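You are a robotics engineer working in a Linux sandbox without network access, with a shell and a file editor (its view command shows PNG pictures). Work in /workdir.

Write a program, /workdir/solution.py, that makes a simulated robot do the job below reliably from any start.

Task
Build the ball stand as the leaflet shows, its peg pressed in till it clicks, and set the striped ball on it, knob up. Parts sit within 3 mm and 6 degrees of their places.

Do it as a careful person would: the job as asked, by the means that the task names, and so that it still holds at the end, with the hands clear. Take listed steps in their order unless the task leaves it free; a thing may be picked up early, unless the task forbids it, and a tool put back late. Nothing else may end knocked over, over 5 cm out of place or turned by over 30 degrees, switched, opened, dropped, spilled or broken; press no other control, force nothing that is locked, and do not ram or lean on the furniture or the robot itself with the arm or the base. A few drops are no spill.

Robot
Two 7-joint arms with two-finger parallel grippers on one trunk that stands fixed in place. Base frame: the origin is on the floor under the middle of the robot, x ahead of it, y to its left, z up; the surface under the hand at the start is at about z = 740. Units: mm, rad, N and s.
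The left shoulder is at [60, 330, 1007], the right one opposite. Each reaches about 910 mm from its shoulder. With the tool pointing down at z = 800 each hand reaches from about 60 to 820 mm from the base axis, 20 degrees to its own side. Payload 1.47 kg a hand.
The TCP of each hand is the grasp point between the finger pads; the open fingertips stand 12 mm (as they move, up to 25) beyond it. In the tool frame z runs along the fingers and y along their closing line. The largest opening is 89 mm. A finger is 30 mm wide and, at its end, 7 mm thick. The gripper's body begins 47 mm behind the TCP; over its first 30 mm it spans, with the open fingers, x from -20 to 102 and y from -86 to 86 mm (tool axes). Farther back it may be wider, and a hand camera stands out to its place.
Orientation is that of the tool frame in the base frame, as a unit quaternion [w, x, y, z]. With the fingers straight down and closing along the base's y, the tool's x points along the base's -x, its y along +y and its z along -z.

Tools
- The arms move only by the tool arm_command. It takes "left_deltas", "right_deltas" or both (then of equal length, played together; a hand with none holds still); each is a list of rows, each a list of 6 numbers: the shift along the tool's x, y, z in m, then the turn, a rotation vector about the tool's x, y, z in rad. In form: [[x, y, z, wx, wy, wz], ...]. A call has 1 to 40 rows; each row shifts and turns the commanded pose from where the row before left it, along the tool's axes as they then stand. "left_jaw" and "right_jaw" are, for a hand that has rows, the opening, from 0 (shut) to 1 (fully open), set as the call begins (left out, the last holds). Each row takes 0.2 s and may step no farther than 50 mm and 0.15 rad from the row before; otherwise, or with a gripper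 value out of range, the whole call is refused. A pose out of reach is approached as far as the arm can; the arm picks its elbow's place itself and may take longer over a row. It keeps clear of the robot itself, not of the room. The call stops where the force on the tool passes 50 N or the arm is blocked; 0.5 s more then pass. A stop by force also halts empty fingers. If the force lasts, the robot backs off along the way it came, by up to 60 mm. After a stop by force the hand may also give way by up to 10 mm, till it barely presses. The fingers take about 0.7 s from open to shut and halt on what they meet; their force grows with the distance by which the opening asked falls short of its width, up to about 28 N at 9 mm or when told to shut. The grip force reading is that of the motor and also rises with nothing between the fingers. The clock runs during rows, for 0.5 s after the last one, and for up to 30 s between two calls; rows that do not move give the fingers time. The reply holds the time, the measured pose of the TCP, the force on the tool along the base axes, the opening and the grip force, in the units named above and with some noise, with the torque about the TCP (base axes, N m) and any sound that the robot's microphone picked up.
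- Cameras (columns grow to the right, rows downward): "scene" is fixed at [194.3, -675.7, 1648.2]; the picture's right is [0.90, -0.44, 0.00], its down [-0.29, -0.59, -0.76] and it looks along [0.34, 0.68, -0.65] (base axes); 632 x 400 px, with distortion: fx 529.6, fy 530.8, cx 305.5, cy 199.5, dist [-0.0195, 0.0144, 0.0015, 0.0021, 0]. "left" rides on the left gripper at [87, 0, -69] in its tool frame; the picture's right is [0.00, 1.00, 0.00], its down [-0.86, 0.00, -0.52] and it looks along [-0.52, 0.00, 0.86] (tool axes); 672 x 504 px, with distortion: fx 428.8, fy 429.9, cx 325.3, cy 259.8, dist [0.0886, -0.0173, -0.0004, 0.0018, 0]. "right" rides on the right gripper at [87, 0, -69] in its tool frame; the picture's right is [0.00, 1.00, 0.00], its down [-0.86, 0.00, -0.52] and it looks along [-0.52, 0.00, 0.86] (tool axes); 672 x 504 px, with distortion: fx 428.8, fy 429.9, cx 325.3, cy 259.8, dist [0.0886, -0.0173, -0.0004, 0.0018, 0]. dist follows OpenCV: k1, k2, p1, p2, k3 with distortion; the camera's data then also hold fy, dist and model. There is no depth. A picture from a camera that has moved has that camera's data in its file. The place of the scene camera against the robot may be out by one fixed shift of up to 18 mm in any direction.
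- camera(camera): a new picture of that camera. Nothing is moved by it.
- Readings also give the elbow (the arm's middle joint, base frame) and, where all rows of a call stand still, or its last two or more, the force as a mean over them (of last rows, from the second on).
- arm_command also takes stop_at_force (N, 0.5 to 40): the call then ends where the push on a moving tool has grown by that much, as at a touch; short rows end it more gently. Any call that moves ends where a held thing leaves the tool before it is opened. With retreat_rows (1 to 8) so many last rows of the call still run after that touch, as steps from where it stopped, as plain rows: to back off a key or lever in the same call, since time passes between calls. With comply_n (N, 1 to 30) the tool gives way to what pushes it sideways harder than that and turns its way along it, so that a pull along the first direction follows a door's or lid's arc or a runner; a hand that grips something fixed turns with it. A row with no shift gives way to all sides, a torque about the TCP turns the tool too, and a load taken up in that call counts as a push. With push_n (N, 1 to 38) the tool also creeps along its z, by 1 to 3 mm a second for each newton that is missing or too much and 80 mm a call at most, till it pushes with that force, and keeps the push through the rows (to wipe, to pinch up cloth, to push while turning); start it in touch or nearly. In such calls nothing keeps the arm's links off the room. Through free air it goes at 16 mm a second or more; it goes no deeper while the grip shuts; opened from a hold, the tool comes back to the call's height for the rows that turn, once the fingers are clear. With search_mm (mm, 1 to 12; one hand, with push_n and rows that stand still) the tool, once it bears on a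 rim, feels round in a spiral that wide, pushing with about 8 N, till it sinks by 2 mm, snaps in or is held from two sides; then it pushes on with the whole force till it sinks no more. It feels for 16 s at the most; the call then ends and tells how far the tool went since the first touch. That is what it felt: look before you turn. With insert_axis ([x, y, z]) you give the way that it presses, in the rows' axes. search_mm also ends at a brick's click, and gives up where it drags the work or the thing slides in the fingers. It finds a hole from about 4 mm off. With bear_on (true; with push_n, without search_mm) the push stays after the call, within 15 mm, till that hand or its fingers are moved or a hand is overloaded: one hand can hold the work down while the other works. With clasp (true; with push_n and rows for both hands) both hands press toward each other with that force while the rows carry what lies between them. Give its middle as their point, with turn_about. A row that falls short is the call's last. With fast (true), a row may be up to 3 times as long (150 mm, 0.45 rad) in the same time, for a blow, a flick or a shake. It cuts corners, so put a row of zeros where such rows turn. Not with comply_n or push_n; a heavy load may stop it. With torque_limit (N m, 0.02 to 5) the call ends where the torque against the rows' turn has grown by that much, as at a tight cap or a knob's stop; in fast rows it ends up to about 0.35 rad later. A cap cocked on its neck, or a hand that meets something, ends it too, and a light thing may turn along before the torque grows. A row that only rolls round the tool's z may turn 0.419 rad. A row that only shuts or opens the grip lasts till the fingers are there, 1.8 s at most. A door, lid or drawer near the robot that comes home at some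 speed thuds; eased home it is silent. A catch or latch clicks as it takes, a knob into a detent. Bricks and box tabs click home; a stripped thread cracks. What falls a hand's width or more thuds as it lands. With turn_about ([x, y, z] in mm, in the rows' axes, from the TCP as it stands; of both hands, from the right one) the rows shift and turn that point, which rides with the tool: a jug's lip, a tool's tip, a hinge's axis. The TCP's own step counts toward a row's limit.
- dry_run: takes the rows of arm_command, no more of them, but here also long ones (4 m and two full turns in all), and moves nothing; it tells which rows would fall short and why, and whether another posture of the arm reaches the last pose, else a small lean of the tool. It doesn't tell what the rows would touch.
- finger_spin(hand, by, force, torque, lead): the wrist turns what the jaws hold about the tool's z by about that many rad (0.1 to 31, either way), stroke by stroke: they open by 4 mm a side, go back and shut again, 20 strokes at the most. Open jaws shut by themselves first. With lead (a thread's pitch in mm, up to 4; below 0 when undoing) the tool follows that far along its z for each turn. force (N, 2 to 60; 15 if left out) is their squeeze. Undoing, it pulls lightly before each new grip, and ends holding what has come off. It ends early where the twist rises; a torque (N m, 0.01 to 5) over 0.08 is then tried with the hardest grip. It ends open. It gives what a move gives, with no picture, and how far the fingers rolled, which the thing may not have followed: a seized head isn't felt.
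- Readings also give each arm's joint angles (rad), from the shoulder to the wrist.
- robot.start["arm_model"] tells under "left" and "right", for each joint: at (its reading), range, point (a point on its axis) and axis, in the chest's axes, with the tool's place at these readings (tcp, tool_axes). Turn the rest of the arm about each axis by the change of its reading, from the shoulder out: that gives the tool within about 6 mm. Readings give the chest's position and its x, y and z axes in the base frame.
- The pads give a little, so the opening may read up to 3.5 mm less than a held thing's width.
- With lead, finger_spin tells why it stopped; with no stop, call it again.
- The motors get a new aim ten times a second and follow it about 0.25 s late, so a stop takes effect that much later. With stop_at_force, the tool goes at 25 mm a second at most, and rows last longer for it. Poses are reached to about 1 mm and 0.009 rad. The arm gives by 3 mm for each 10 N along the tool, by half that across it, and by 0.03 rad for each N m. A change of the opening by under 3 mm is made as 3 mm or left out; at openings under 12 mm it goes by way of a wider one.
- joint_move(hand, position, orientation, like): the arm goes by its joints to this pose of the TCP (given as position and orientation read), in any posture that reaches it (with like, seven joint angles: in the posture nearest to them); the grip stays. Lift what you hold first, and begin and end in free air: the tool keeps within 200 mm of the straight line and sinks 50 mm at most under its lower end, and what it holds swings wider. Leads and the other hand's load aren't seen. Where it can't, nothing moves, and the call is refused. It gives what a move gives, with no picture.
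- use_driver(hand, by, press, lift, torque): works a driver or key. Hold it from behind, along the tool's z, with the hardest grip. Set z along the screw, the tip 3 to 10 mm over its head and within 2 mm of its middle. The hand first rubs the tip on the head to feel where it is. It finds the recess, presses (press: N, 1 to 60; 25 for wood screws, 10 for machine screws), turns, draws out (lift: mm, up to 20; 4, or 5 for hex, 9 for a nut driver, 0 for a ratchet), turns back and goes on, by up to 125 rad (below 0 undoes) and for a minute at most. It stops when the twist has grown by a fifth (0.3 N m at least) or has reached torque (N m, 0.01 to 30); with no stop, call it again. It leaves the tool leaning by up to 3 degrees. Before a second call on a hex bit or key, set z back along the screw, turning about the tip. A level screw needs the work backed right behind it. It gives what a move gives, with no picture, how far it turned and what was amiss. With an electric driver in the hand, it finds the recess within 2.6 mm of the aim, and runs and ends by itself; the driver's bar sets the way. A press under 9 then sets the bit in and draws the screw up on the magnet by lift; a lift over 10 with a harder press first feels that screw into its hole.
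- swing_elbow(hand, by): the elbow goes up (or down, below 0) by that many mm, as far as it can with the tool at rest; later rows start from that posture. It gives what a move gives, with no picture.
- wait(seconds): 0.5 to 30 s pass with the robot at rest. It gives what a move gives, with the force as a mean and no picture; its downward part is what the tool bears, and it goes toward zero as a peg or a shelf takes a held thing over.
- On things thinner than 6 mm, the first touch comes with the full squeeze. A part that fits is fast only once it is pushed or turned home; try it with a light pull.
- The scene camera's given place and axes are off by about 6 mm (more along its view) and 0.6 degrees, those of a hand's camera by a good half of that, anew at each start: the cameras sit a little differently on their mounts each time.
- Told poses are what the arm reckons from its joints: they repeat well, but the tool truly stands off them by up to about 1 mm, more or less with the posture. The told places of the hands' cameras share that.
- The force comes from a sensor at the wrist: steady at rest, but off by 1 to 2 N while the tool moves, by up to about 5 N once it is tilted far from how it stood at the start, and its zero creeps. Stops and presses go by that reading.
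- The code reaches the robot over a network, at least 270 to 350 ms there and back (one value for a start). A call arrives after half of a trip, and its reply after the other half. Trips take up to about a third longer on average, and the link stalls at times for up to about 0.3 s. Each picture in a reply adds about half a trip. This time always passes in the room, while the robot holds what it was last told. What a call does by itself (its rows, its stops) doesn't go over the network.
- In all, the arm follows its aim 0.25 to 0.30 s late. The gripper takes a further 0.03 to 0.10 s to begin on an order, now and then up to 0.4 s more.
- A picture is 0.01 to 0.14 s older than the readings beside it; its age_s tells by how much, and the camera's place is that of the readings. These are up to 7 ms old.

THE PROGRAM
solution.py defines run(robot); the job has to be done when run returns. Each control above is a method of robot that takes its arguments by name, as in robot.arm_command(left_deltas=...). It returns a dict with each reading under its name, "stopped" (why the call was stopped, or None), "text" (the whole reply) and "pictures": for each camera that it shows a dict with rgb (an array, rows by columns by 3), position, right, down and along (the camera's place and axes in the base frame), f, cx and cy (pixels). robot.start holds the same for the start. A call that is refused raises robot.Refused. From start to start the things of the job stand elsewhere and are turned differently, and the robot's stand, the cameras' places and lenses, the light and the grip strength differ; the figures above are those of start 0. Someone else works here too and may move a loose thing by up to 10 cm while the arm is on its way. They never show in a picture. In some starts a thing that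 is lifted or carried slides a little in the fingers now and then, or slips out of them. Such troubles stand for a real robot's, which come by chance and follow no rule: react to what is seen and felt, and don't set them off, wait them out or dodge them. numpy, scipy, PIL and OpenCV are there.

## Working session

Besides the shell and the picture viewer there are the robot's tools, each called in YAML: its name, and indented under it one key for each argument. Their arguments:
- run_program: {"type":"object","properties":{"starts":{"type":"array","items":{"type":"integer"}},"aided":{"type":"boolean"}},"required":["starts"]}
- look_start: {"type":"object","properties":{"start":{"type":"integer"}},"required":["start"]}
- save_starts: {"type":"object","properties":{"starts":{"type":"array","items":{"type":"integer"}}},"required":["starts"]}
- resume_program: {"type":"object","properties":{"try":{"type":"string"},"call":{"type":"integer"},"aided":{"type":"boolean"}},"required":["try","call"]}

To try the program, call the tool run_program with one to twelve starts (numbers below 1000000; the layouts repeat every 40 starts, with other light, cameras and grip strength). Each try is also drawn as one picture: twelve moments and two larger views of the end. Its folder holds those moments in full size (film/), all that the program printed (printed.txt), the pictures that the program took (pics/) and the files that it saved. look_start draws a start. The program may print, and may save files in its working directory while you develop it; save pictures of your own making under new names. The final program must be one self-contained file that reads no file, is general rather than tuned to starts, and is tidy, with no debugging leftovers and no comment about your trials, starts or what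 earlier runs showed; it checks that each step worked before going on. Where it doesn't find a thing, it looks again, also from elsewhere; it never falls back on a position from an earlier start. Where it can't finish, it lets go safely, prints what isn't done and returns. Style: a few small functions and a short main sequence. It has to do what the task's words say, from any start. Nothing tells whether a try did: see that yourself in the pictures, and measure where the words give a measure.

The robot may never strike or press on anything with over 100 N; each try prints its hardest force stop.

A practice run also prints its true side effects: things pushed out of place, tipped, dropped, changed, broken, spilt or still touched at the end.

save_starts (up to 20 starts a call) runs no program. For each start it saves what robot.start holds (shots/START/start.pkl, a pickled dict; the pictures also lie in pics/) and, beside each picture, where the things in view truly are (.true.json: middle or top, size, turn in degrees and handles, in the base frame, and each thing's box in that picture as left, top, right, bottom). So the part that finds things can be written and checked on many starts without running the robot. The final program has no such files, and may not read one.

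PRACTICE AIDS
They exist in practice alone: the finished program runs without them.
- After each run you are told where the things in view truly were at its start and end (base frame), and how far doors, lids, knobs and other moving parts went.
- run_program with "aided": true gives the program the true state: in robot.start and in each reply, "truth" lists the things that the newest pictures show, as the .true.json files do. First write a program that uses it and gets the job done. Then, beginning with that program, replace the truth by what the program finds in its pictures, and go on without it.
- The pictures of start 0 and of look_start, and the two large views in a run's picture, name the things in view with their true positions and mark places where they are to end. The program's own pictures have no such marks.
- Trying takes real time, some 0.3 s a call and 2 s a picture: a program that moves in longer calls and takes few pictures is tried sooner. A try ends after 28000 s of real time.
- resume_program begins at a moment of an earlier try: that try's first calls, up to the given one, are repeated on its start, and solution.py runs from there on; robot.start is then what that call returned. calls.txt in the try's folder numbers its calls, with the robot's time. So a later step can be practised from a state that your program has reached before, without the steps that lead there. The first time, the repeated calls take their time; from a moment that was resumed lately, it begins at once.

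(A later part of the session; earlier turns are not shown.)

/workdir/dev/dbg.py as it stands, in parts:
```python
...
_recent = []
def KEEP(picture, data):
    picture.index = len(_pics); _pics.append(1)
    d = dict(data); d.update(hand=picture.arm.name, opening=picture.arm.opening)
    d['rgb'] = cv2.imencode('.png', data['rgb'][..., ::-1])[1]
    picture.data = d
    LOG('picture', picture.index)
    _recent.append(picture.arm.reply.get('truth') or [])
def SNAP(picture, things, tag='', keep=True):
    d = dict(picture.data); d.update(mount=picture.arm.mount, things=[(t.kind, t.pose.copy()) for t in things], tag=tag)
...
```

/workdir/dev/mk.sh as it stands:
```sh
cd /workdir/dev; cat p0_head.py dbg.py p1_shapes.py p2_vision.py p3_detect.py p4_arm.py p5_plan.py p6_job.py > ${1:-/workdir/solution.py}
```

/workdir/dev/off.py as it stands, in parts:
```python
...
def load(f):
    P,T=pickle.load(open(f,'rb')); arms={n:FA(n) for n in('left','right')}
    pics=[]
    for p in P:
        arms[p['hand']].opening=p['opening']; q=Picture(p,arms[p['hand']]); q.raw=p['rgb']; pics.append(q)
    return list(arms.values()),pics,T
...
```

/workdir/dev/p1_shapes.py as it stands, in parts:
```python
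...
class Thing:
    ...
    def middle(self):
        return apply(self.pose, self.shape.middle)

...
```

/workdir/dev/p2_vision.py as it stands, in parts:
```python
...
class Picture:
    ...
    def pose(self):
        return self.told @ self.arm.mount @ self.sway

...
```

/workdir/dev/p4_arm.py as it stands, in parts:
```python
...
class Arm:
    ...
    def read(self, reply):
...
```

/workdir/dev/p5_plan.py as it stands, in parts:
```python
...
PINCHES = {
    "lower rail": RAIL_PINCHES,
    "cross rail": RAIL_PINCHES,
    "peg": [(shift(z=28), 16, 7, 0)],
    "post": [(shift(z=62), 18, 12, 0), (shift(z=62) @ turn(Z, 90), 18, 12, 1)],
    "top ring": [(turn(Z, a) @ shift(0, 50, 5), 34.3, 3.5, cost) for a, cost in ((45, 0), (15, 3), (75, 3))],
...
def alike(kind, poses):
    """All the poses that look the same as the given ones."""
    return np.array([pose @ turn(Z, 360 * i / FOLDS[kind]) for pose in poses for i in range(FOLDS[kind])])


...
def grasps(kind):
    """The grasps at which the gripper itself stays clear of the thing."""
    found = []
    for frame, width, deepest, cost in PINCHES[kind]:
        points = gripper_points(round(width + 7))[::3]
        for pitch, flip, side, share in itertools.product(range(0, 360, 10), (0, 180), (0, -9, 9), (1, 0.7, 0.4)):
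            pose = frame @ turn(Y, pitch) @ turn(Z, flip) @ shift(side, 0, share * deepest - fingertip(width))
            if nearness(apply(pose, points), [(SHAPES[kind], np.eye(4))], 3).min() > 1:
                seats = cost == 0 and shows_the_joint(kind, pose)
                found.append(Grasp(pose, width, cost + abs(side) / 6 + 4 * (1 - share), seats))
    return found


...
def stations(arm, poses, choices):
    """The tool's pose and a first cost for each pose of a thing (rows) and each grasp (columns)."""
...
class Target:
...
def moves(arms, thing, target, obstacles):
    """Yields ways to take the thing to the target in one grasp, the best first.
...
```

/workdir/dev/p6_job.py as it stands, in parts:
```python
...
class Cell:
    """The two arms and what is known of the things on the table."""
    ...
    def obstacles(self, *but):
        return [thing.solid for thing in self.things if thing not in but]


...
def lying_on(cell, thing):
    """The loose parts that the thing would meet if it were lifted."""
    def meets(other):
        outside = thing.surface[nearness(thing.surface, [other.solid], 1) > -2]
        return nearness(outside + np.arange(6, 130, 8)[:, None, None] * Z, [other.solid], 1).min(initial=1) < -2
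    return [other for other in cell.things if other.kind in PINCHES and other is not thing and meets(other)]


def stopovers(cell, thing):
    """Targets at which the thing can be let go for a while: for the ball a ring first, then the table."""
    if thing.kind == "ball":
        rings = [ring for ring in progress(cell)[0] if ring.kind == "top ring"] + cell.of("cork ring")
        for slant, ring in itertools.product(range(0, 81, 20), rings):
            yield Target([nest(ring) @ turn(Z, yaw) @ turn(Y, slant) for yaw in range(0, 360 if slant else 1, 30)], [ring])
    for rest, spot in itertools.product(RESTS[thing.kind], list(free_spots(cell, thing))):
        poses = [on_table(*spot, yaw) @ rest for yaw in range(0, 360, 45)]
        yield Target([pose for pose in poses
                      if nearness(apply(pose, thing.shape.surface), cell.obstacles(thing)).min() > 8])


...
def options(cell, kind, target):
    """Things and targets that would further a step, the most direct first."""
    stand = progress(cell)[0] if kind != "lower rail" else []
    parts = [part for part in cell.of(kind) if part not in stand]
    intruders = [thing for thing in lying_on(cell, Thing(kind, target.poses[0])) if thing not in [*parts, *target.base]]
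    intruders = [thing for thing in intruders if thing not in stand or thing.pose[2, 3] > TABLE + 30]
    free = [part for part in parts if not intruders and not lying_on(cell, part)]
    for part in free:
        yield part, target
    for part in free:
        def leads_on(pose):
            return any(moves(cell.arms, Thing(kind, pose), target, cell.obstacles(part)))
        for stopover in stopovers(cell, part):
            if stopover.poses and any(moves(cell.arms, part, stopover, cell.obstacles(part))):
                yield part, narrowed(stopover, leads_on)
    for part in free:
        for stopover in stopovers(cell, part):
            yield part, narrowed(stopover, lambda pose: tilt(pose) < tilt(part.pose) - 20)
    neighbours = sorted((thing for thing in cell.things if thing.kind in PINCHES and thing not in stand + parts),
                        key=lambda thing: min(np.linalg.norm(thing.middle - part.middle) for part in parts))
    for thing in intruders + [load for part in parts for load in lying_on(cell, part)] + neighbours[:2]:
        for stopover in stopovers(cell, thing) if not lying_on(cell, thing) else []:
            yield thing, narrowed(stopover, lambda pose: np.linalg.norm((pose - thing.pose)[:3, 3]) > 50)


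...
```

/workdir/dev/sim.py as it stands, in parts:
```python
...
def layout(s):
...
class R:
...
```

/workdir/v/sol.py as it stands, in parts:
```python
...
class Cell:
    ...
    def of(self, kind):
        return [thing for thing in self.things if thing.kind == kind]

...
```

```bash
cd /workdir/dev; python sim.py $(seq 0 39)
```

```text
0 ok ['leaflet', 'block'] 9s [440. -70.] Ll1 Cr2 gr19 pl0 pl0 pl0 pl0 Rr1 Br0(0>0)
1 ok ['leaflet'] 4s [400. -40.] Ll0 Cr2 pl~3 gl20 pl0 pl0 pl0 pl0 Rr10 Bl2(0>0)
2 ok ['leaflet'] 1s [400. 120.] Ll0 Cr2 gr18 pl0 pl0 pl0 pl0 Br~10(32>0) Rr8 Br0(0>0)
3 ok  3s [410. -10.] Ll0 Cl2 gr~4 gr18 pl1 pl0 pl0 pl0 Rr0 Br0(0>0)
4 ok ['leaflet'] 4s [430.  10.] Ll0 Cl2 gr~1 gl16 pl0 pl0 pl0 pl0 Rl0 Br1(0>0)
5 ok ['leaflet'] 4s [ 390. -220.] Ll0 Cl2 gl~3 gr16 pl0 pl1 pl0 pl1 Rr3 Br0(0>0)
6 ok ['leaflet'] 3s [410. -10.] Ll0 Cl2 gr~1 gr17 pl0 pl0 pl0 pl3 Rl0 Br1(0>0)
7 ok ['leaflet'] 8s [ 380. -170.] Ll0 Cl2 gl~4 gr16 pl3 pl0 pl0 pl1 Rr1 Bl0(0>0)
8 ok  1s [380. 260.] Ll0 Cl2 gl16 pl0 pl0 pl1 pl0 Rr3 Br1(0>0)
9 ok ['leaflet'] 4s [430.  10.] Ll0 Cl3 gl~2 gr19 pl0 pl0 pl0 pl1 Rr3 Br~18(111>20) Bl0(20>0)
10 ok ['leaflet'] 7s [380. 130.] Ll0 Cr2 gl~1 gr21 pl1 pl0 pl0 pl0 Br~1(0>0) Rr9 Br0(0>0)
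11 ok ['leaflet'] 6s [390.  30.] Ll0 Cl4 gl~1 gl22 pl0 pl0 pl1 pl0 Rr0 Br0(0>0)
12 ok  1s [380. 150.] Ll0 Cr2 gl19 pl0 pl0 pl0 pl0 Rr0 Br0(0>0)
13 ok ['leaflet'] 2s [410. -10.] Lr1 Cl2 gr21 pl0 pl0 pl2 pl0 Rr9 Br~12(124>60) Bl4(60>0)
14 ok  2s [420.   0.] Ll0 Cl6 gr16 pl0 pl0 pl0 pl0 Rr2 Br~17(124>60) Bl5(60>0)
15 ok ['leaflet'] 3s [380. -70.] Ll0 Cl2 gl~2 gl17 pl0 pl0 pl0 pl0 Rr0 Br1(0>0)
16 LOOP ['leaflet'] 7s [430.  10.] Ll0 Cl4 gr16 pl0 pl3 pl3 pl0 Br~2(0>0) Br~1(0>0) Br~1(0>0) Br~1(0>0) Br~1(0>0) Br~1(0>0) Br~1(0>0) Br~1(0>0) Br~1(0>0) Br~1(0>0) Br~1(0>0) Br~1(0>0) Br~1(0>0) Br~1(0>0) Br~1(0>0) Br~1(0>0) Br~1(0>0) Br~1(0>0)
17 ok  6s [380. 120.] Ll0 Cr2 gl~1 gr16 pl0 pl2 pl0 pl0 Rr1 Br0(0>0)
18 ok ['leaflet'] 1s [400.  30.] Ll0 Cl3 gr16 pl0 pl0 pl1 pl0 Rr0 Br13(0>0)
19 ok ['leaflet'] 2s [380. -60.] Ll1 Cr2 gr16 pl0 pl0 pl0 pl0 Rr3 Br0(0>0)
20 ok ['leaflet'] 1s [380. -70.] Ll0 Cl2 gr16 pl0 pl0 pl0 pl0 Rr2 Br0(0>0)
21 ok ['leaflet'] 1s [530.   0.] Ll0 Cl3 gl16 pl0 pl0 pl0 pl0 Rr1 Br0(0>0)
22 ok ['leaflet'] 7s [380. 110.] Lr1 Cl~2 Cr2 gr~1 gr17 pl0 pl1 pl0 pl0 Rr0 Bl0(0>0)
23 ok ['leaflet'] 4s [410.  40.] Ll0 Cl6 gl~1 gl20 pl0 pl0 pl0 pl0 Br~2(0>0) Rr1 Br0(0>0)
24 ok ['leaflet'] 7s [380. 100.] Lr1 Cl2 gl~5 gr16 pl0 pl0 pl0 pl0 Rr0 Br0(0>0)
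25 ok ['leaflet'] 2s [380.   0.] Ll0 Cr2 gl16 pl0 pl0 pl1 pl0 Rr3 Br0(0>0)
26 ok  5s [ 380. -270.] Lr0 Cr2 gr~1 gl17 pl0 pr2 pl3 pl2 Rr3 Br0(0>0)
27 ok ['leaflet', 'cork ring'] 5s [380.  60.] Ll1 Cr2 gl~4 gl21 pl0 pl1 pl0 pl0 Br~3(29>0) Rr7 Bl0(0>0)
28 ok ['leaflet'] 2s [430. -20.] Ll0 Cl2 gl17 pl0 pl0 pl6 pl0 Rr2 Br1(0>0)
29 ok ['leaflet'] 4s [380. 250.] Lr1 Cr2 gl~3 gl21 pl0 pl0 pl0 pl1 Rr1 Bl1(0>0)
30 ok ['leaflet', 'cork ring'] 3s [430.  10.] Ll0 Cl2 gr~4 gr19 pl0 pl0 pl0 pl1 Rr9 Br1(0>0)
31 ok ['leaflet'] 6s [380. 240.] Ll0 Cl2 gl~1 gl16 pl1 pl0 pl1 pl0 Rr2 Br~12(124>60) Bl4(60>0)
32 ok ['leaflet'] 4s [380.  20.] Ll0 Cl2 gl~3 gr18 pl0 pl0 pl0 pl0 Rr1 Br0(0>0)
33 ok ['leaflet'] 7s [ 380. -180.] Ll0 Cl2 gl~2 gr21 pl0 pl0 pl0 pl1 Rr7 Br~12(124>60) Br4(60>0)
34 ok ['leaflet'] 2s [380. 220.] Br~15(103>0) Lr0 Cr5 gl16 pr3 pl0 pl2 pl1 Rl0 Br1(0>0)
35 ok  1s [430.  10.] Ll0 Cl2 gl16 pl0 pl0 pl0 pl0 Rr3 Br15(103>0)
36 ok  10s [450.   0.] Ll0 pl~1 pl~1 pl~0 Br~1(0>0) Cr~10 Cl2 gr~3 gr17 pl0 pl0 pl0 pl0 Rr9 Br0(0>0)
37 ok ['leaflet'] 2s [410.  40.] Ll0 Cl2 gr16 pl0 pl0 pl1 pl0 Br~0(0>0) Rr0 Br0(0>0)
38 ok ['leaflet'] 2s [390. -30.] Ll0 Cl2 gr16 pl0 pl0 pl1 pl0 Br~1(0>0) Rr2 Br0(0>0)
39 ok  3s [415. -11.] Cl2 gr~1 gr17 pl0 pl0 pl1 pl0 Rr8 Br0(0>0)
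```

```bash
cd /workdir/dev; cat > t5.py <<'EOF'
import sys
__name__='x'
exec(open('/workdir/dev/sim.py').read())
for s in (16,10,1,13,36):
    cell=Cell(R(s)); cell.things=layout(s); ring=cell.of('top ring')[0]
    print(s,'ring',ring.pose[:3,3],[(t.kind,t.middle.round()) for t in cell.things if np.linalg.norm(t.middle-ring.middle)<220 and t is not ring])
    G=grasps('top ring'); arm=cell.arms[1]
    tools,cost=stations(arm,alike('top ring',[ring.pose]),G)
    along=tools[...,:3,2]; wrist=tools[...,:3,3]-247*along-arm.shoulder; depth=np.sum(wrist*along,-1); across=np.linalg.norm(wrist-depth[...,None]*along,axis=-1); st=np.hypot(depth,across-76)
    lean=np.degrees(np.arccos(-along[...,2]))
    print(len(G),[(l,int(st[np.abs(lean-l)<1].min()),int(np.isfinite(cost[np.abs(lean-l)<1]).sum())) for l in range(0,70,10) if (np.abs(lean-l)<1).any()])
EOF
python t5.py; python - <<'EOF'
import json
for s in (16,10,36,3,8):
    for c in ['scene']:
        for x in json.load(open(f'/workdir/shots/{s}/pics/000_{c}.true.json'))['things']:
            if x['name']=='leaflet': print(s,x)
EOF
```

```text
16 ring [ 873. -186.  740.] [('ball', array([ 742., -166.,  801.]))]
528 [(0, 699, 0), (10, 682, 0), (20, 649, 0), (30, 617, 0), (40, 598, 0), (50, 581, 0), (60, 572, 0)]
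10 ring [802. -61. 740.] [('ball', array([ 706., -135.,  801.]))]
528 [(0, 663, 0), (10, 645, 0), (20, 612, 7), (30, 581, 0), (40, 562, 0), (50, 545, 0), (60, 537, 0)]
1 ring [ 837. -160.  740.] []
528 [(0, 669, 0), (10, 652, 0), (20, 618, 5), (30, 587, 0), (40, 568, 0), (50, 551, 0), (60, 542, 0)]
13 ring [ 835. -220.  740.] [('ball', array([ 828., -418.,  780.]))]
528 [(0, 657, 0), (10, 638, 0), (20, 607, 8), (30, 575, 0), (40, 556, 0), (50, 540, 0), (60, 533, 0)]
36 ring [ 830. -176.  740.] [('ball', array([676., -44., 801.])), ('peg', array([ 753., -375.,  748.]))]
528 [(0, 660, 0), (10, 641, 0), (20, 610, 8), (30, 577, 0), (40, 558, 0), (50, 542, 0), (60, 535, 0)]
36 {'name': 'leaflet', 'centre': [918.0, 233.0, 873.0], 'size': [420.0, 193.0, 265.0], 'yaw': -87.0, 'tilt': 0, 'foot_top_z': [740.0, 1005.0], 'box': [180, -6, 342, 133]}
3 {'name': 'leaflet', 'centre': [814.0, 303.0, 873.0], 'size': [420.0, 193.0, 265.0], 'yaw': -97.0, 'tilt': 0, 'foot_top_z': [740.0, 1005.0], 'box': [138, -6, 317, 151]}
8 {'name': 'leaflet', 'centre': [859.0, 275.0, 873.0], 'size': [420.0, 193.0, 265.0], 'yaw': -103.0, 'tilt': 0, 'foot_top_z': [740.0, 1005.0], 'box': [222, -3, 392, 183]}
```

View /workdir/shots/16/pics/000_scene.png

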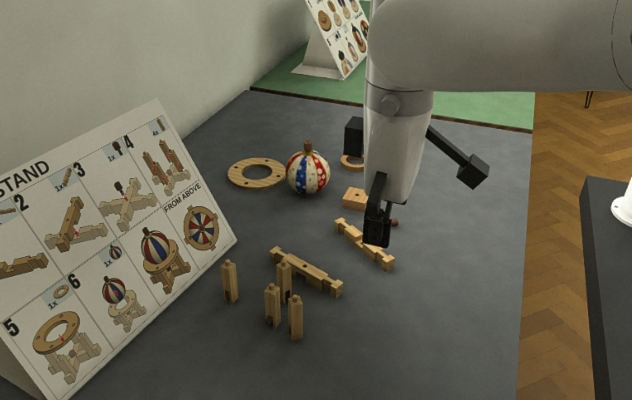

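```bash
cd /workdir/dev; python - <<'EOF'
s=open('p5_plan.py').read()
s=s.replace("(1, 0.7, 0.4)):","(1, 0.7, 0.4, 0.15)):")
open('p5_plan.py','w').write(s)
s=open('p6_job.py').read()
a=s.index("    neighbours = sorted("); b=s.index("        for stopover in stopovers(cell, thing) if not")
s=s[:a]+'''    for thing in intruders or [thing for part in parts for thing in in_the_way(cell, part) if thing not in stand]:
'''+s[b:]
s=s.replace('''def stopovers(cell, thing):''','''def in_the_way(cell, part):
    """The loose parts that lie on this one or keep the gripper from it, the likeliest first."""
    def frees(thing):
        return any(moves(cell.arms, part, Target([part.pose]), cell.obstacles(part, thing)))
    near = {thing: np.linalg.norm(thing.middle - part.middle) for thing in cell.things
            if thing.kind in PINCHES and thing is not part}
    return lying_on(cell, part) or sorted((t for t in near if near[t] < 220), key=lambda t: (not frees(t), near[t]))


def stopovers(cell, thing):''')
open('p6_job.py','w').write(s)
EOF
python sim.py 16 36 10 1 13; sh mk.sh
```

```text
16 ok ['leaflet'] 13s [430.  10.] Ll0 Cl4 gr16 pl0 pl3 pl3 pl0 Br~2(0>0) Rr~13 Rl0 Br0(0>0)
36 ok  16s [450.   0.] Ll0 Br~1(0>0) Cr~17 Cl2 gr~3 gr16 pl1 pl0 pl1 pl0 Rr9 Br0(0>0)
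10 ok ['leaflet'] 11s [380. 130.] Ll0 Cr2 gl~1 gr21 pl1 pl0 pl0 pl0 Rr~15 Rl0 Br1(0>0)
1 ok ['leaflet'] 9s [400. -40.] Ll0 Cr2 pl~3 gl20 pl0 pl0 pl0 pl0 Rr10 Bl2(0>0)
13 ok ['leaflet'] 3s [410. -10.] Lr1 Cl2 gr21 pl0 pl0 pl2 pl0 Rr9 Br~15(124>40) Bl2(40>0)
```

run_program:
  starts: [3,13,34]
  aided: true

```text
start 3: the program crashed; ended at 20 s after 6 calls; force stops 0; side effects: none; picture: runs/012_start3/film.png
truly, at the start (base frame, mm): lower rail middle [439.0, 30.0, 752.0], turned -13.0 degrees; cross rail middle [558.0, 333.0, 752.0], turned -17.0 degrees; slotted post middle [557.0, 178.0, 782.0], turned 11.0 degrees; slotted post middle [459.0, 144.0, 782.0], turned -92.0 degrees; slotted post middle [520.0, 208.0, 782.0], turned -78.0 degrees; slotted post middle [518.0, 143.0, 782.0], turned -25.0 degrees; top ring middle [703.0, -203.0, 745.0], turned 177.0 degrees; striped ball middle [410.0, -238.0, 801.0], turned -162.0 degrees; locking peg middle [683.0, -47.0, 748.0], turned 43.0 degrees; peg block middle [525.0, -155.0, 752.0], turned -90.0 degrees; cork ring middle [575.0, -315.0, 747.0], turned -90.0 degrees; leaflet middle [814.0, 303.0, 873.0], turned -97.0 degrees
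truly, at the end (base frame, mm): lower rail middle [439.0, 30.0, 752.0], turned -13.0 degrees; cross rail middle [558.0, 333.0, 752.0], turned -17.0 degrees; slotted post middle [557.0, 178.0, 782.0], turned 11.0 degrees; slotted post middle [459.0, 144.0, 782.0], turned -92.0 degrees; slotted post middle [520.0, 208.0, 782.0], turned -78.0 degrees; slotted post middle [518.0, 143.0, 782.0], turned -25.0 degrees; top ring middle [703.0, -203.0, 745.0], turned 177.0 degrees; striped ball middle [410.0, -238.0, 801.0], turned -162.0 degrees; locking peg middle [683.0, -47.0, 748.0], turned 43.0 degrees; cork ring middle [575.0, -315.0, 747.0], turned -90.0 degrees; leaflet middle [814.0, 303.0, 873.0], turned -97.0 degrees; peg block middle [525.0, -155.0, 752.0], turned -90.0 degrees
Traceback (most recent call last):
  File "solution.py", line 1365, in run
    survey(cell)
    ~~~~~~^^^^^^
  File "solution.py", line 1053, in survey
    pictures += photograph(cell, aside)
                ~~~~~~~~~~^^^^^^^^^^^^^
  File "solution.py", line 1024, in photograph
    pictures.append(arm.look())
                    ~~~~~~~~^^
  File "solution.py", line 733, in look
    data = self.read(self.robot.camera(camera=self.name))["pictures"][self.name]
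           ~~~~~~~~~^^^^^^^^^^^^^^^^^^^^^^^^^^^^^^^^^^^^^
  File "solution.py", line 715, in read
    self.told = shift(*reply[self.name + "_position"])
                       ~~~~~^^^^^^^^^^^^^^^^^^^^^^^^^
KeyError: 'left_position'

start 13: the program crashed; ended at 19 s after 6 calls; force stops 0; side effects: none; picture: runs/012_start13/film.png
truly, at the start (base frame, mm): lower rail middle [690.0, 25.0, 752.0], turned 40.0 degrees; cross rail middle [434.0, 239.0, 752.0], turned -56.0 degrees; slotted post middle [603.0, 139.0, 782.0], turned -1.0 degrees; slotted post middle [558.0, 160.0, 782.0], turned -58.0 degrees; slotted post middle [704.0, 161.0, 782.0], turned -97.0 degrees; slotted post middle [613.0, 263.0, 782.0], turned 21.0 degrees; top ring middle [835.0, -220.0, 745.0], turned 35.0 degrees; striped ball middle [828.0, -418.0, 781.0], turned 161.0 degrees; locking peg middle [512.0, 113.0, 748.0], turned -44.0 degrees; peg block middle [525.0, -155.0, 752.0], turned -90.0 degrees; cork ring middle [575.0, -315.0, 747.0], turned -90.0 degrees
truly, at the end (base frame, mm): lower rail middle [690.0, 25.0, 752.0], turned 40.0 degrees; cross rail middle [434.0, 239.0, 752.0], turned -56.0 degrees; slotted post middle [603.0, 139.0, 782.0], turned -1.0 degrees; slotted post middle [558.0, 160.0, 782.0], turned -58.0 degrees; slotted post middle [704.0, 161.0, 782.0], turned -97.0 degrees; slotted post middle [613.0, 263.0, 782.0], turned 21.0 degrees; top ring middle [835.0, -220.0, 745.0], turned 35.0 degrees; striped ball middle [828.0, -418.0, 781.0], turned 161.0 degrees; locking peg middle [512.0, 113.0, 748.0], turned -44.0 degrees
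Traceback (most recent call last):
  File "solution.py", line 1365, in run
    survey(cell)
    ~~~~~~^^^^^^
  File "solution.py", line 1053, in survey
    pictures += photograph(cell, aside)
                ~~~~~~~~~~^^^^^^^^^^^^^
  File "solution.py", line 1024, in photograph
    pictures.append(arm.look())
                    ~~~~~~~~^^
  File "solution.py", line 733, in look
    data = self.read(self.robot.camera(camera=self.name))["pictures"][self.name]
           ~~~~~~~~~^^^^^^^^^^^^^^^^^^^^^^^^^^^^^^^^^^^^^
  File "solution.py", line 715, in read
    self.told = shift(*reply[self.name + "_position"])
                       ~~~~~^^^^^^^^^^^^^^^^^^^^^^^^^
KeyError: 'left_position'

start 34: the program crashed; ended at 19 s after 6 calls; force stops 0; side effects: none; picture: runs/012_start34/film.png
truly, at the start (base frame, mm): lower rail middle [633.0, -176.0, 752.0], turned -90.0 degrees; cross rail middle [738.0, -42.0, 752.0], turned -24.0 degrees; slotted post middle [645.0, 49.0, 782.0], turned -27.0 degrees; slotted post middle [631.0, 124.0, 782.0], turned -59.0 degrees; slotted post middle [698.0, 118.0, 782.0], turned -122.0 degrees; slotted post middle [712.0, 231.0, 782.0], turned 9.0 degrees; top ring middle [483.0, 29.0, 745.0], turned -37.0 degrees; striped ball middle [580.0, -121.0, 785.0], turned -153.0 degrees; locking peg middle [480.0, -229.0, 748.0], turned 152.0 degrees; peg block middle [575.0, -205.0, 752.0], turned -90.0 degrees; cork ring middle [625.0, -365.0, 747.0], turned -90.0 degrees
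truly, at the end (base frame, mm): lower rail middle [633.0, -176.0, 752.0], turned -90.0 degrees; cross rail middle [738.0, -42.0, 752.0], turned -24.0 degrees; slotted post middle [645.0, 49.0, 782.0], turned -27.0 degrees; slotted post middle [631.0, 124.0, 782.0], turned -59.0 degrees; slotted post middle [698.0, 118.0, 782.0], turned -122.0 degrees; slotted post middle [712.0, 231.0, 782.0], turned 9.0 degrees; top ring middle [483.0, 29.0, 745.0], turned -37.0 degrees; striped ball middle [580.0, -121.0, 785.0], turned -153.0 degrees; locking peg middle [480.0, -229.0, 748.0], turned 152.0 degrees; cork ring middle [625.0, -365.0, 747.0], turned -90.0 degrees; peg block middle [575.0, -205.0, 752.0], turned -90.0 degrees
Traceback (most recent call last):
  File "solution.py", line 1365, in run
    survey(cell)
    ~~~~~~^^^^^^
  File "solution.py", line 1053, in survey
    pictures += photograph(cell, aside)
                ~~~~~~~~~~^^^^^^^^^^^^^
  File "solution.py", line 1024, in photograph
    pictures.append(arm.look())
                    ~~~~~~~~^^
  File "solution.py", line 733, in look
    data = self.read(self.robot.camera(camera=self.name))["pictures"][self.name]
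           ~~~~~~~~~^^^^^^^^^^^^^^^^^^^^^^^^^^^^^^^^^^^^^
  File "solution.py", line 715, in read
    self.told = shift(*reply[self.name + "_position"])
                       ~~~~~^^^^^^^^^^^^^^^^^^^^^^^^^
KeyError: 'left_position'
```

```bash
cd /workdir/dev; python - <<'EOF'
s=open('p4_arm.py').read()
s=s.replace('''        data = self.read(self.robot.camera(camera=self.name))["pictures"][self.name]
''','''        reply = self.robot.camera(camera=self.name); _recent.append(reply.get('truth') or [])
        data = reply["pictures"][self.name]
''')
open('p4_arm.py','w').write(s)
s=open('dbg.py').read()
s=s.replace("    _recent.append(picture.arm.reply.get('truth') or [])\n","")
open('dbg.py','w').write(s)
EOF
sh mk.sh; python -m pyflakes ../solution.py 2>&1 | head
```

```text
python3.13: No module named pyflakes
```

run_program:
  starts: [13]
  aided: true

```text
start 13: the program ran to its end; ended at 2001 s after 974 calls; force stops 0; side effects: none; picture: runs/013_start13/film.png
truly, at the start (base frame, mm): lower rail middle [690.0, 25.0, 752.0], turned 40.0 degrees; cross rail middle [434.0, 239.0, 752.0], turned -56.0 degrees; slotted post middle [603.0, 139.0, 782.0], turned -1.0 degrees; slotted post middle [558.0, 160.0, 782.0], turned -58.0 degrees; slotted post middle [704.0, 161.0, 782.0], turned -97.0 degrees; slotted post middle [613.0, 263.0, 782.0], turned 21.0 degrees; top ring middle [835.0, -220.0, 745.0], turned 35.0 degrees; striped ball middle [828.0, -418.0, 781.0], turned 161.0 degrees; locking peg middle [512.0, 113.0, 748.0], turned -44.0 degrees; peg block middle [525.0, -155.0, 752.0], turned -90.0 degrees; cork ring middle [575.0, -315.0, 747.0], turned -90.0 degrees
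truly, at the end (base frame, mm): lower rail middle [417.0, -10.0, 752.0], turned 46.0 degrees; cross rail middle [417.0, -11.0, 752.0], turned -44.0 degrees; slotted post middle [380.0, -49.0, 782.0], turned -134.0 degrees; slotted post middle [378.0, 27.0, 782.0], turned -44.0 degrees; slotted post middle [455.0, 29.0, 782.0], turned 46.0 degrees; slotted post middle [455.0, -48.0, 782.0], turned -44.0 degrees; top ring middle [417.0, -11.0, 819.0], turned -44.0 degrees; striped ball middle [828.0, -418.0, 781.0], turned 161.0 degrees; cork ring middle [575.0, -315.0, 747.0], turned -90.0 degrees; peg block middle [525.0, -155.0, 752.0], turned -90.0 degrees
Setback: the peg did not click home.
Setback: the peg did not click home.
Setback: the peg did not click home.
Setback: the peg did not click home.
Setback: the post does not go into its place.
Setback: the top ring does not go into its place.
Setback: the top ring does not go into its place.
Setback: the top ring does not go into its place.
Setback: no way found to bring the ball to its place.
Setback: no way found to bring the post to its place.
Not finished: no way found to bring the post to its place.
```

```bash
cd /workdir/runs/013_start13; grep -vE "picture|  call|adopt|THING|find|ball axis" log.txt | cut -c1-200 | head -75
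```

```text
  97 mount [ 3.67  2.09 -5.78  0.14 -0.11  0.26]
  97 mount [-2.3  -2.65  7.37  0.15  0.41  0.06]
 118 MOVE lower rail right final cost 1.2 [689.  25. 740.] tilt 0 lean 10 -> [410. -10. 740.] tilt 0 lean 10
 131 track ['lower rail'] 0.92 [-0.19  0.16  0.    0.   -0.    0.01] | vs truth [-0.8  0.1  0. ] yaw 0.1 tilt 0.0/0.0
 135 track ['lower rail'] 0.84 [-0.09 -0.01  0.    0.   -0.   -0.02] | vs truth [-0.7  0.2  0. ] yaw 0.1 tilt 0.0/0.0
 138 track ['lower rail'] 0.76 [ 0.03  0.06  0.   -0.   -0.   -0.  ] | vs truth [-0.3  0.7  0. ] yaw -0.1 tilt 0.1/0.0
 138 hold [-0.45  0.06 -0.09 -0.   -0.04  0.  ]
 146 held 0.79 | vs truth [-0.5 -0.1 -0.3] yaw 0.6 tilt 0.3/0.0
 150 held 0.8 | vs truth [-0.5  0.8 -0.5] yaw 0.6 tilt 0.3/0.0
 157 SEAT lower rail 0 -0.26 [ 0.59 -0.57  0.27 -0.09  0.28  0.35]
 160 RESULT lower rail 0.93 [ 0.08  0.1   0.    0.   -0.   -0.1 ] | vs truth [-0.7  0.6  0. ] yaw 0.5 tilt 0.3/0.0
 166 MOVE cross rail left final cost 1.6 [433. 239. 740.] tilt 0 lean 0 -> [410.  -9. 740.] tilt 0 lean 0
 170 track ['cross rail'] 0.95 [-0.26 -0.35  0.    0.   -0.    0.09] | vs truth [-0.3  0.3  0. ] yaw 0.6 tilt 0.0/0.0
 174 track ['cross rail'] 0.86 [ 0.12 -0.24  0.    0.   -0.   -0.07] | vs truth [-0.1  0.6  0. ] yaw 0.5 tilt 0.0/0.0
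 176 track ['cross rail'] 0.78 [-0.12 -0.26  0.    0.   -0.   -0.  ] | vs truth [-0.9  0.6  0. ] yaw 0.4 tilt 0.1/0.0
 176 hold [-0.13 -0.27 -0.38 -0.   -0.25  0.  ]
 181 held 0.77 | vs truth [-0.2  0.4 -0.1] yaw 0.3 tilt 0.4/0.0
 181 track ['lower rail'] 0.83 [ 0.26  0.01 -0.23 -0.   -0.   -0.12] | vs truth [-0.9  0.4 -0.2] yaw 0.4 tilt 0.3/0.0
 181 track ['lower rail'] 0.83 [ 0.  0. -0. -0. -0.  0.] | vs truth [-0.9  0.4 -0.2] yaw 0.4 tilt 0.3/0.0
 184 held 0.79 | vs truth [-0.6  0.2 -0.3] yaw 0.3 tilt 0.4/1.0
 185 track ['lower rail'] 0.74 [ 0.28  0.13  0.06 -0.   -0.   -0.05] | vs truth [-1.   0.1 -0.2] yaw 0.4 tilt 0.3/0.0
 185 track ['lower rail'] 0.74 [-0.01  0.    0.   -0.   -0.   -0.  ] | vs truth [-1.   0.1 -0.2] yaw 0.4 tilt 0.3/0.0
 194 SEAT cross rail 0 0.28 [ 0.84  0.1  -0.27  0.12  0.12  0.21]
 197 track ['lower rail', 'cross rail'] 0.76 [-0.3   0.49 -0.03 -0.   -0.   -0.12] | vs truth [-0.5  1.  -0.2] yaw 0.2 tilt 0.3/0.0
 197 RESULT cross rail 0.92 [ 0.48 -0.59 -0.03  0.   -0.    0.24] | vs truth [-0.5  0.1  0.2] yaw 0.4 tilt 0.4/0.0
 202 MOVE peg right final cost 21.1 [499. 125. 748.] tilt 90 lean 50 -> [411. -10. 754.] tilt 0 lean 40
 207 track ['peg'] 0.67 [ 0.    0.24  0.13 -0.13  0.   -0.  ] | vs truth [-0.3  0.2  0. ] yaw 3.0 tilt 90.0/91.0
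 211 track ['peg'] 0.65 [ 0.   -0.2   0.06  0.15  0.    0.  ] | vs truth [-0.5 -0.   0. ] yaw 2.8 tilt 90.0/91.0
 213 track ['peg'] 0.61 [-0.   -0.16 -0.04 -0.    0.    0.  ] | vs truth [-0.5 -0.   0. ] yaw 27.6 tilt 90.0/91.0
 213 hold [ 0.04 -0.16 -0.02  0.   -0.15 -0.  ]
 220 held 0.72 | vs truth [-0.9  1.   0.8] yaw 1.2 tilt 0.5/1.0
 221 track ['lower rail', 'cross rail'] 0.81 [ 0.05 -0.5   0.31 -0.   -0.   -0.01] | vs truth [-0.8  1.3  0.1] yaw 0.2 tilt 0.3/0.0
 221 track ['cross rail'] 0.92 [-0.7  -0.01 -0.   -0.   -0.    0.03] | vs truth [-0.3 -0.   0.5] yaw 0.4 tilt 0.4/0.0
 224 held 0.71 | vs truth [-1.4  1.6  0.7] yaw 1.2 tilt 0.5/1.0
 224 track ['lower rail', 'cross rail'] 0.77 [-0.15 -0.08  0.11 -0.   -0.   -0.03] | vs truth [-0.8  1.5  0.2] yaw 0.2 tilt 0.3/0.0
 224 track ['cross rail'] 0.87 [-0.12 -0.02 -0.    0.   -0.   -0.01] | vs truth [-0.2  0.1  0.6] yaw 0.4 tilt 0.4/0.0
 230 SEAT peg 0 7.62 [-4.47  0.   -4.36  0.16 -0.09  0.09]
 234 held 0.71 | vs truth [-0.3  1.2  1. ] yaw 1.8 tilt 0.9/1.0
 234 track ['lower rail', 'cross rail'] 0.77 [-0.36  0.16 -0.01 -0.   -0.    0.04] | vs truth [-0.4  0.6  0.2] yaw 0.2 tilt 0.3/0.0
 234 track ['cross rail'] 0.87 [-0.25 -0.04 -0.01  0.   -0.   -0.03] | vs truth [0.4 0.  0.6] yaw 0.4 tilt 0.4/0.0
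 244 SEAT peg 1 -0.8 [ 0.82 -0.75  0.24 -0.53  0.27 -0.01]
 248 track ['lower rail', 'cross rail', 'peg'] 0.83 [ 1.16  0.94 -0.1  -0.   -0.    0.05] | vs truth [-0.6  1.1  0.1] yaw 0.3 tilt 0.3/0.0
 248 RESULT peg 0.73 [-0.05  1.58 -0.11  0.   -0.    0.05] | vs truth [-1.   0.8  0.8] yaw 1.8 tilt 0.4/1.0
 256 track ['cross rail', 'lower rail', 'peg'] 0.77 [-0.49  0.37 -0.29 -0.   -0.   -0.04] | vs truth [-0.7 -0.1  0.2] yaw 0.4 tilt 0.4/0.0
 262 PRESS 4.99
 265 track ['cross rail', 'lower rail', 'peg'] 0.79 [-0.15 -0.27 -0.2  -0.   -0.   -0.  ] | vs truth [-0.4  0.  -0. ] yaw 0.4 tilt 0.4/0.0
 268 TROUBLE the peg did not click home
 335 track ['cross rail', 'lower rail', 'peg'] 0.84 [-0.32  0.15 -0.39 -0.   -0.    0.05] | vs truth [-0.4  0.4 -0.4] yaw 0.3 tilt 0.4/0.0
 343 PRESS 4.57
 346 track ['cross rail', 'lower rail', 'peg'] 0.84 [-0.18  0.13 -0.18 -0.   -0.   -0.  ] | vs truth [-0.3  0.2 -0.6] yaw 0.3 tilt 0.4/0.0
 348 TROUBLE the peg did not click home
 416 track ['cross rail', 'lower rail', 'peg'] 0.84 [-0.08  0.01 -0.16 -0.   -0.    0.04] | vs truth [-0.5  0.3 -0.7] yaw 0.3 tilt 0.4/0.0
 423 PRESS 4.48
 425 track ['cross rail', 'lower rail', 'peg'] 0.84 [-0.45 -0.03 -0.01 -0.   -0.    0.01] | vs truth [-0.1 -0.  -0.8] yaw 0.3 tilt 0.4/0.0
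 427 TROUBLE the peg did not click home
 494 track ['cross rail', 'lower rail', 'peg'] 0.85 [-0.14 -0.16 -0.   -0.   -0.   -0.04] | vs truth [-0.2  0.2 -0.7] yaw 0.3 tilt 0.4/0.0
 502 PRESS 4.24
 504 track ['cross rail', 'lower rail', 'peg'] 0.84 [-0.54  0.03  0.03 -0.   -0.    0.01] | vs truth [-0.8  0.8 -0.7] yaw 0.3 tilt 0.4/0.0
 507 TROUBLE the peg did not click home
 574 track ['cross rail', 'lower rail', 'peg'] 0.77 [-0.11  0.07 -0.63 -0.    0.    0.04] | vs truth [-1.   0.8  0.2] yaw 0.3 tilt 0.6/0.0
 585 PRESS -0.79
 587 track ['cross rail', 'lower rail', 'peg'] 0.8 [-0.39  0.12 -0.55 -0.    0.    0.07] | vs truth [-0.8  0.4 -0.3] yaw 0.4 tilt 0.6/0.0
 591 MOVE post left final cost 0.0 [602. 139. 740.] tilt 0 lean 0 -> [373. -50. 737.] tilt 0 lean 0
 595 track ['post'] 0.87 [-0.09 -0.2   0.   -0.   -0.    0.14] | vs truth [-0.5  0.6  0. ] yaw -0.0 tilt 0.0/0.0
 598 track ['post'] 0.82 [ 0.03  0.04 -0.    0.   -0.    0.25] | vs truth [-0.5  0.5  0. ] yaw 0.2 tilt 0.0/0.0
 601 track ['post'] 0.63 [0.15 0.13 0.   0.   0.   0.  ] | vs truth [-0.7  0.7  0. ] yaw 0.1 tilt 0.4/0.0
 601 hold [-0.77  0.13  0.11 -0.   -0.05 -0.  ]
 607 held 0.63 | vs truth [-1.1  0.   0.2] yaw -0.3 tilt 0.4/1.0
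 607 track ['lower rail', 'cross rail', 'peg'] 0.84 [-0.29 -0.11 -0.1  -0.    0.    0.19] | vs truth [-1.4  0.7 -2.3] yaw 0.5 tilt 0.3/0.0
 607 track ['lower rail'] 0.93 [-0.82  0.31 -0.    0.   -0.   -0.22] | vs truth [-0.6  1.  -2.3] yaw 0.3 tilt 0.3/0.0
 611 held 0.63 | vs truth [-0.7  0.1  0.1] yaw -0.3 tilt 0.4/1.0
 611 track ['lower rail', 'cross rail', 'peg'] 0.84 [ 0.    0.02  0.06 -0.    0.   -0.01] | vs truth [-0.6  1.  -2.3] yaw 0.3 tilt 0.3/0.0
 611 track ['lower rail'] 0.86 [-0.16 -0.02 -0.   -0.    0.    0.05] | vs truth [-0.5  1.1 -2.3] yaw 0.3 tilt 0.3/0.0
 616 SEAT post 0 24.39 [  0.15  -0.25 -22.89  -0.24  -0.17  -0.33]
 619 held 0.62 | vs truth [-0.5  0.9  0.2] yaw 0.1 tilt 0.6/0.0
```

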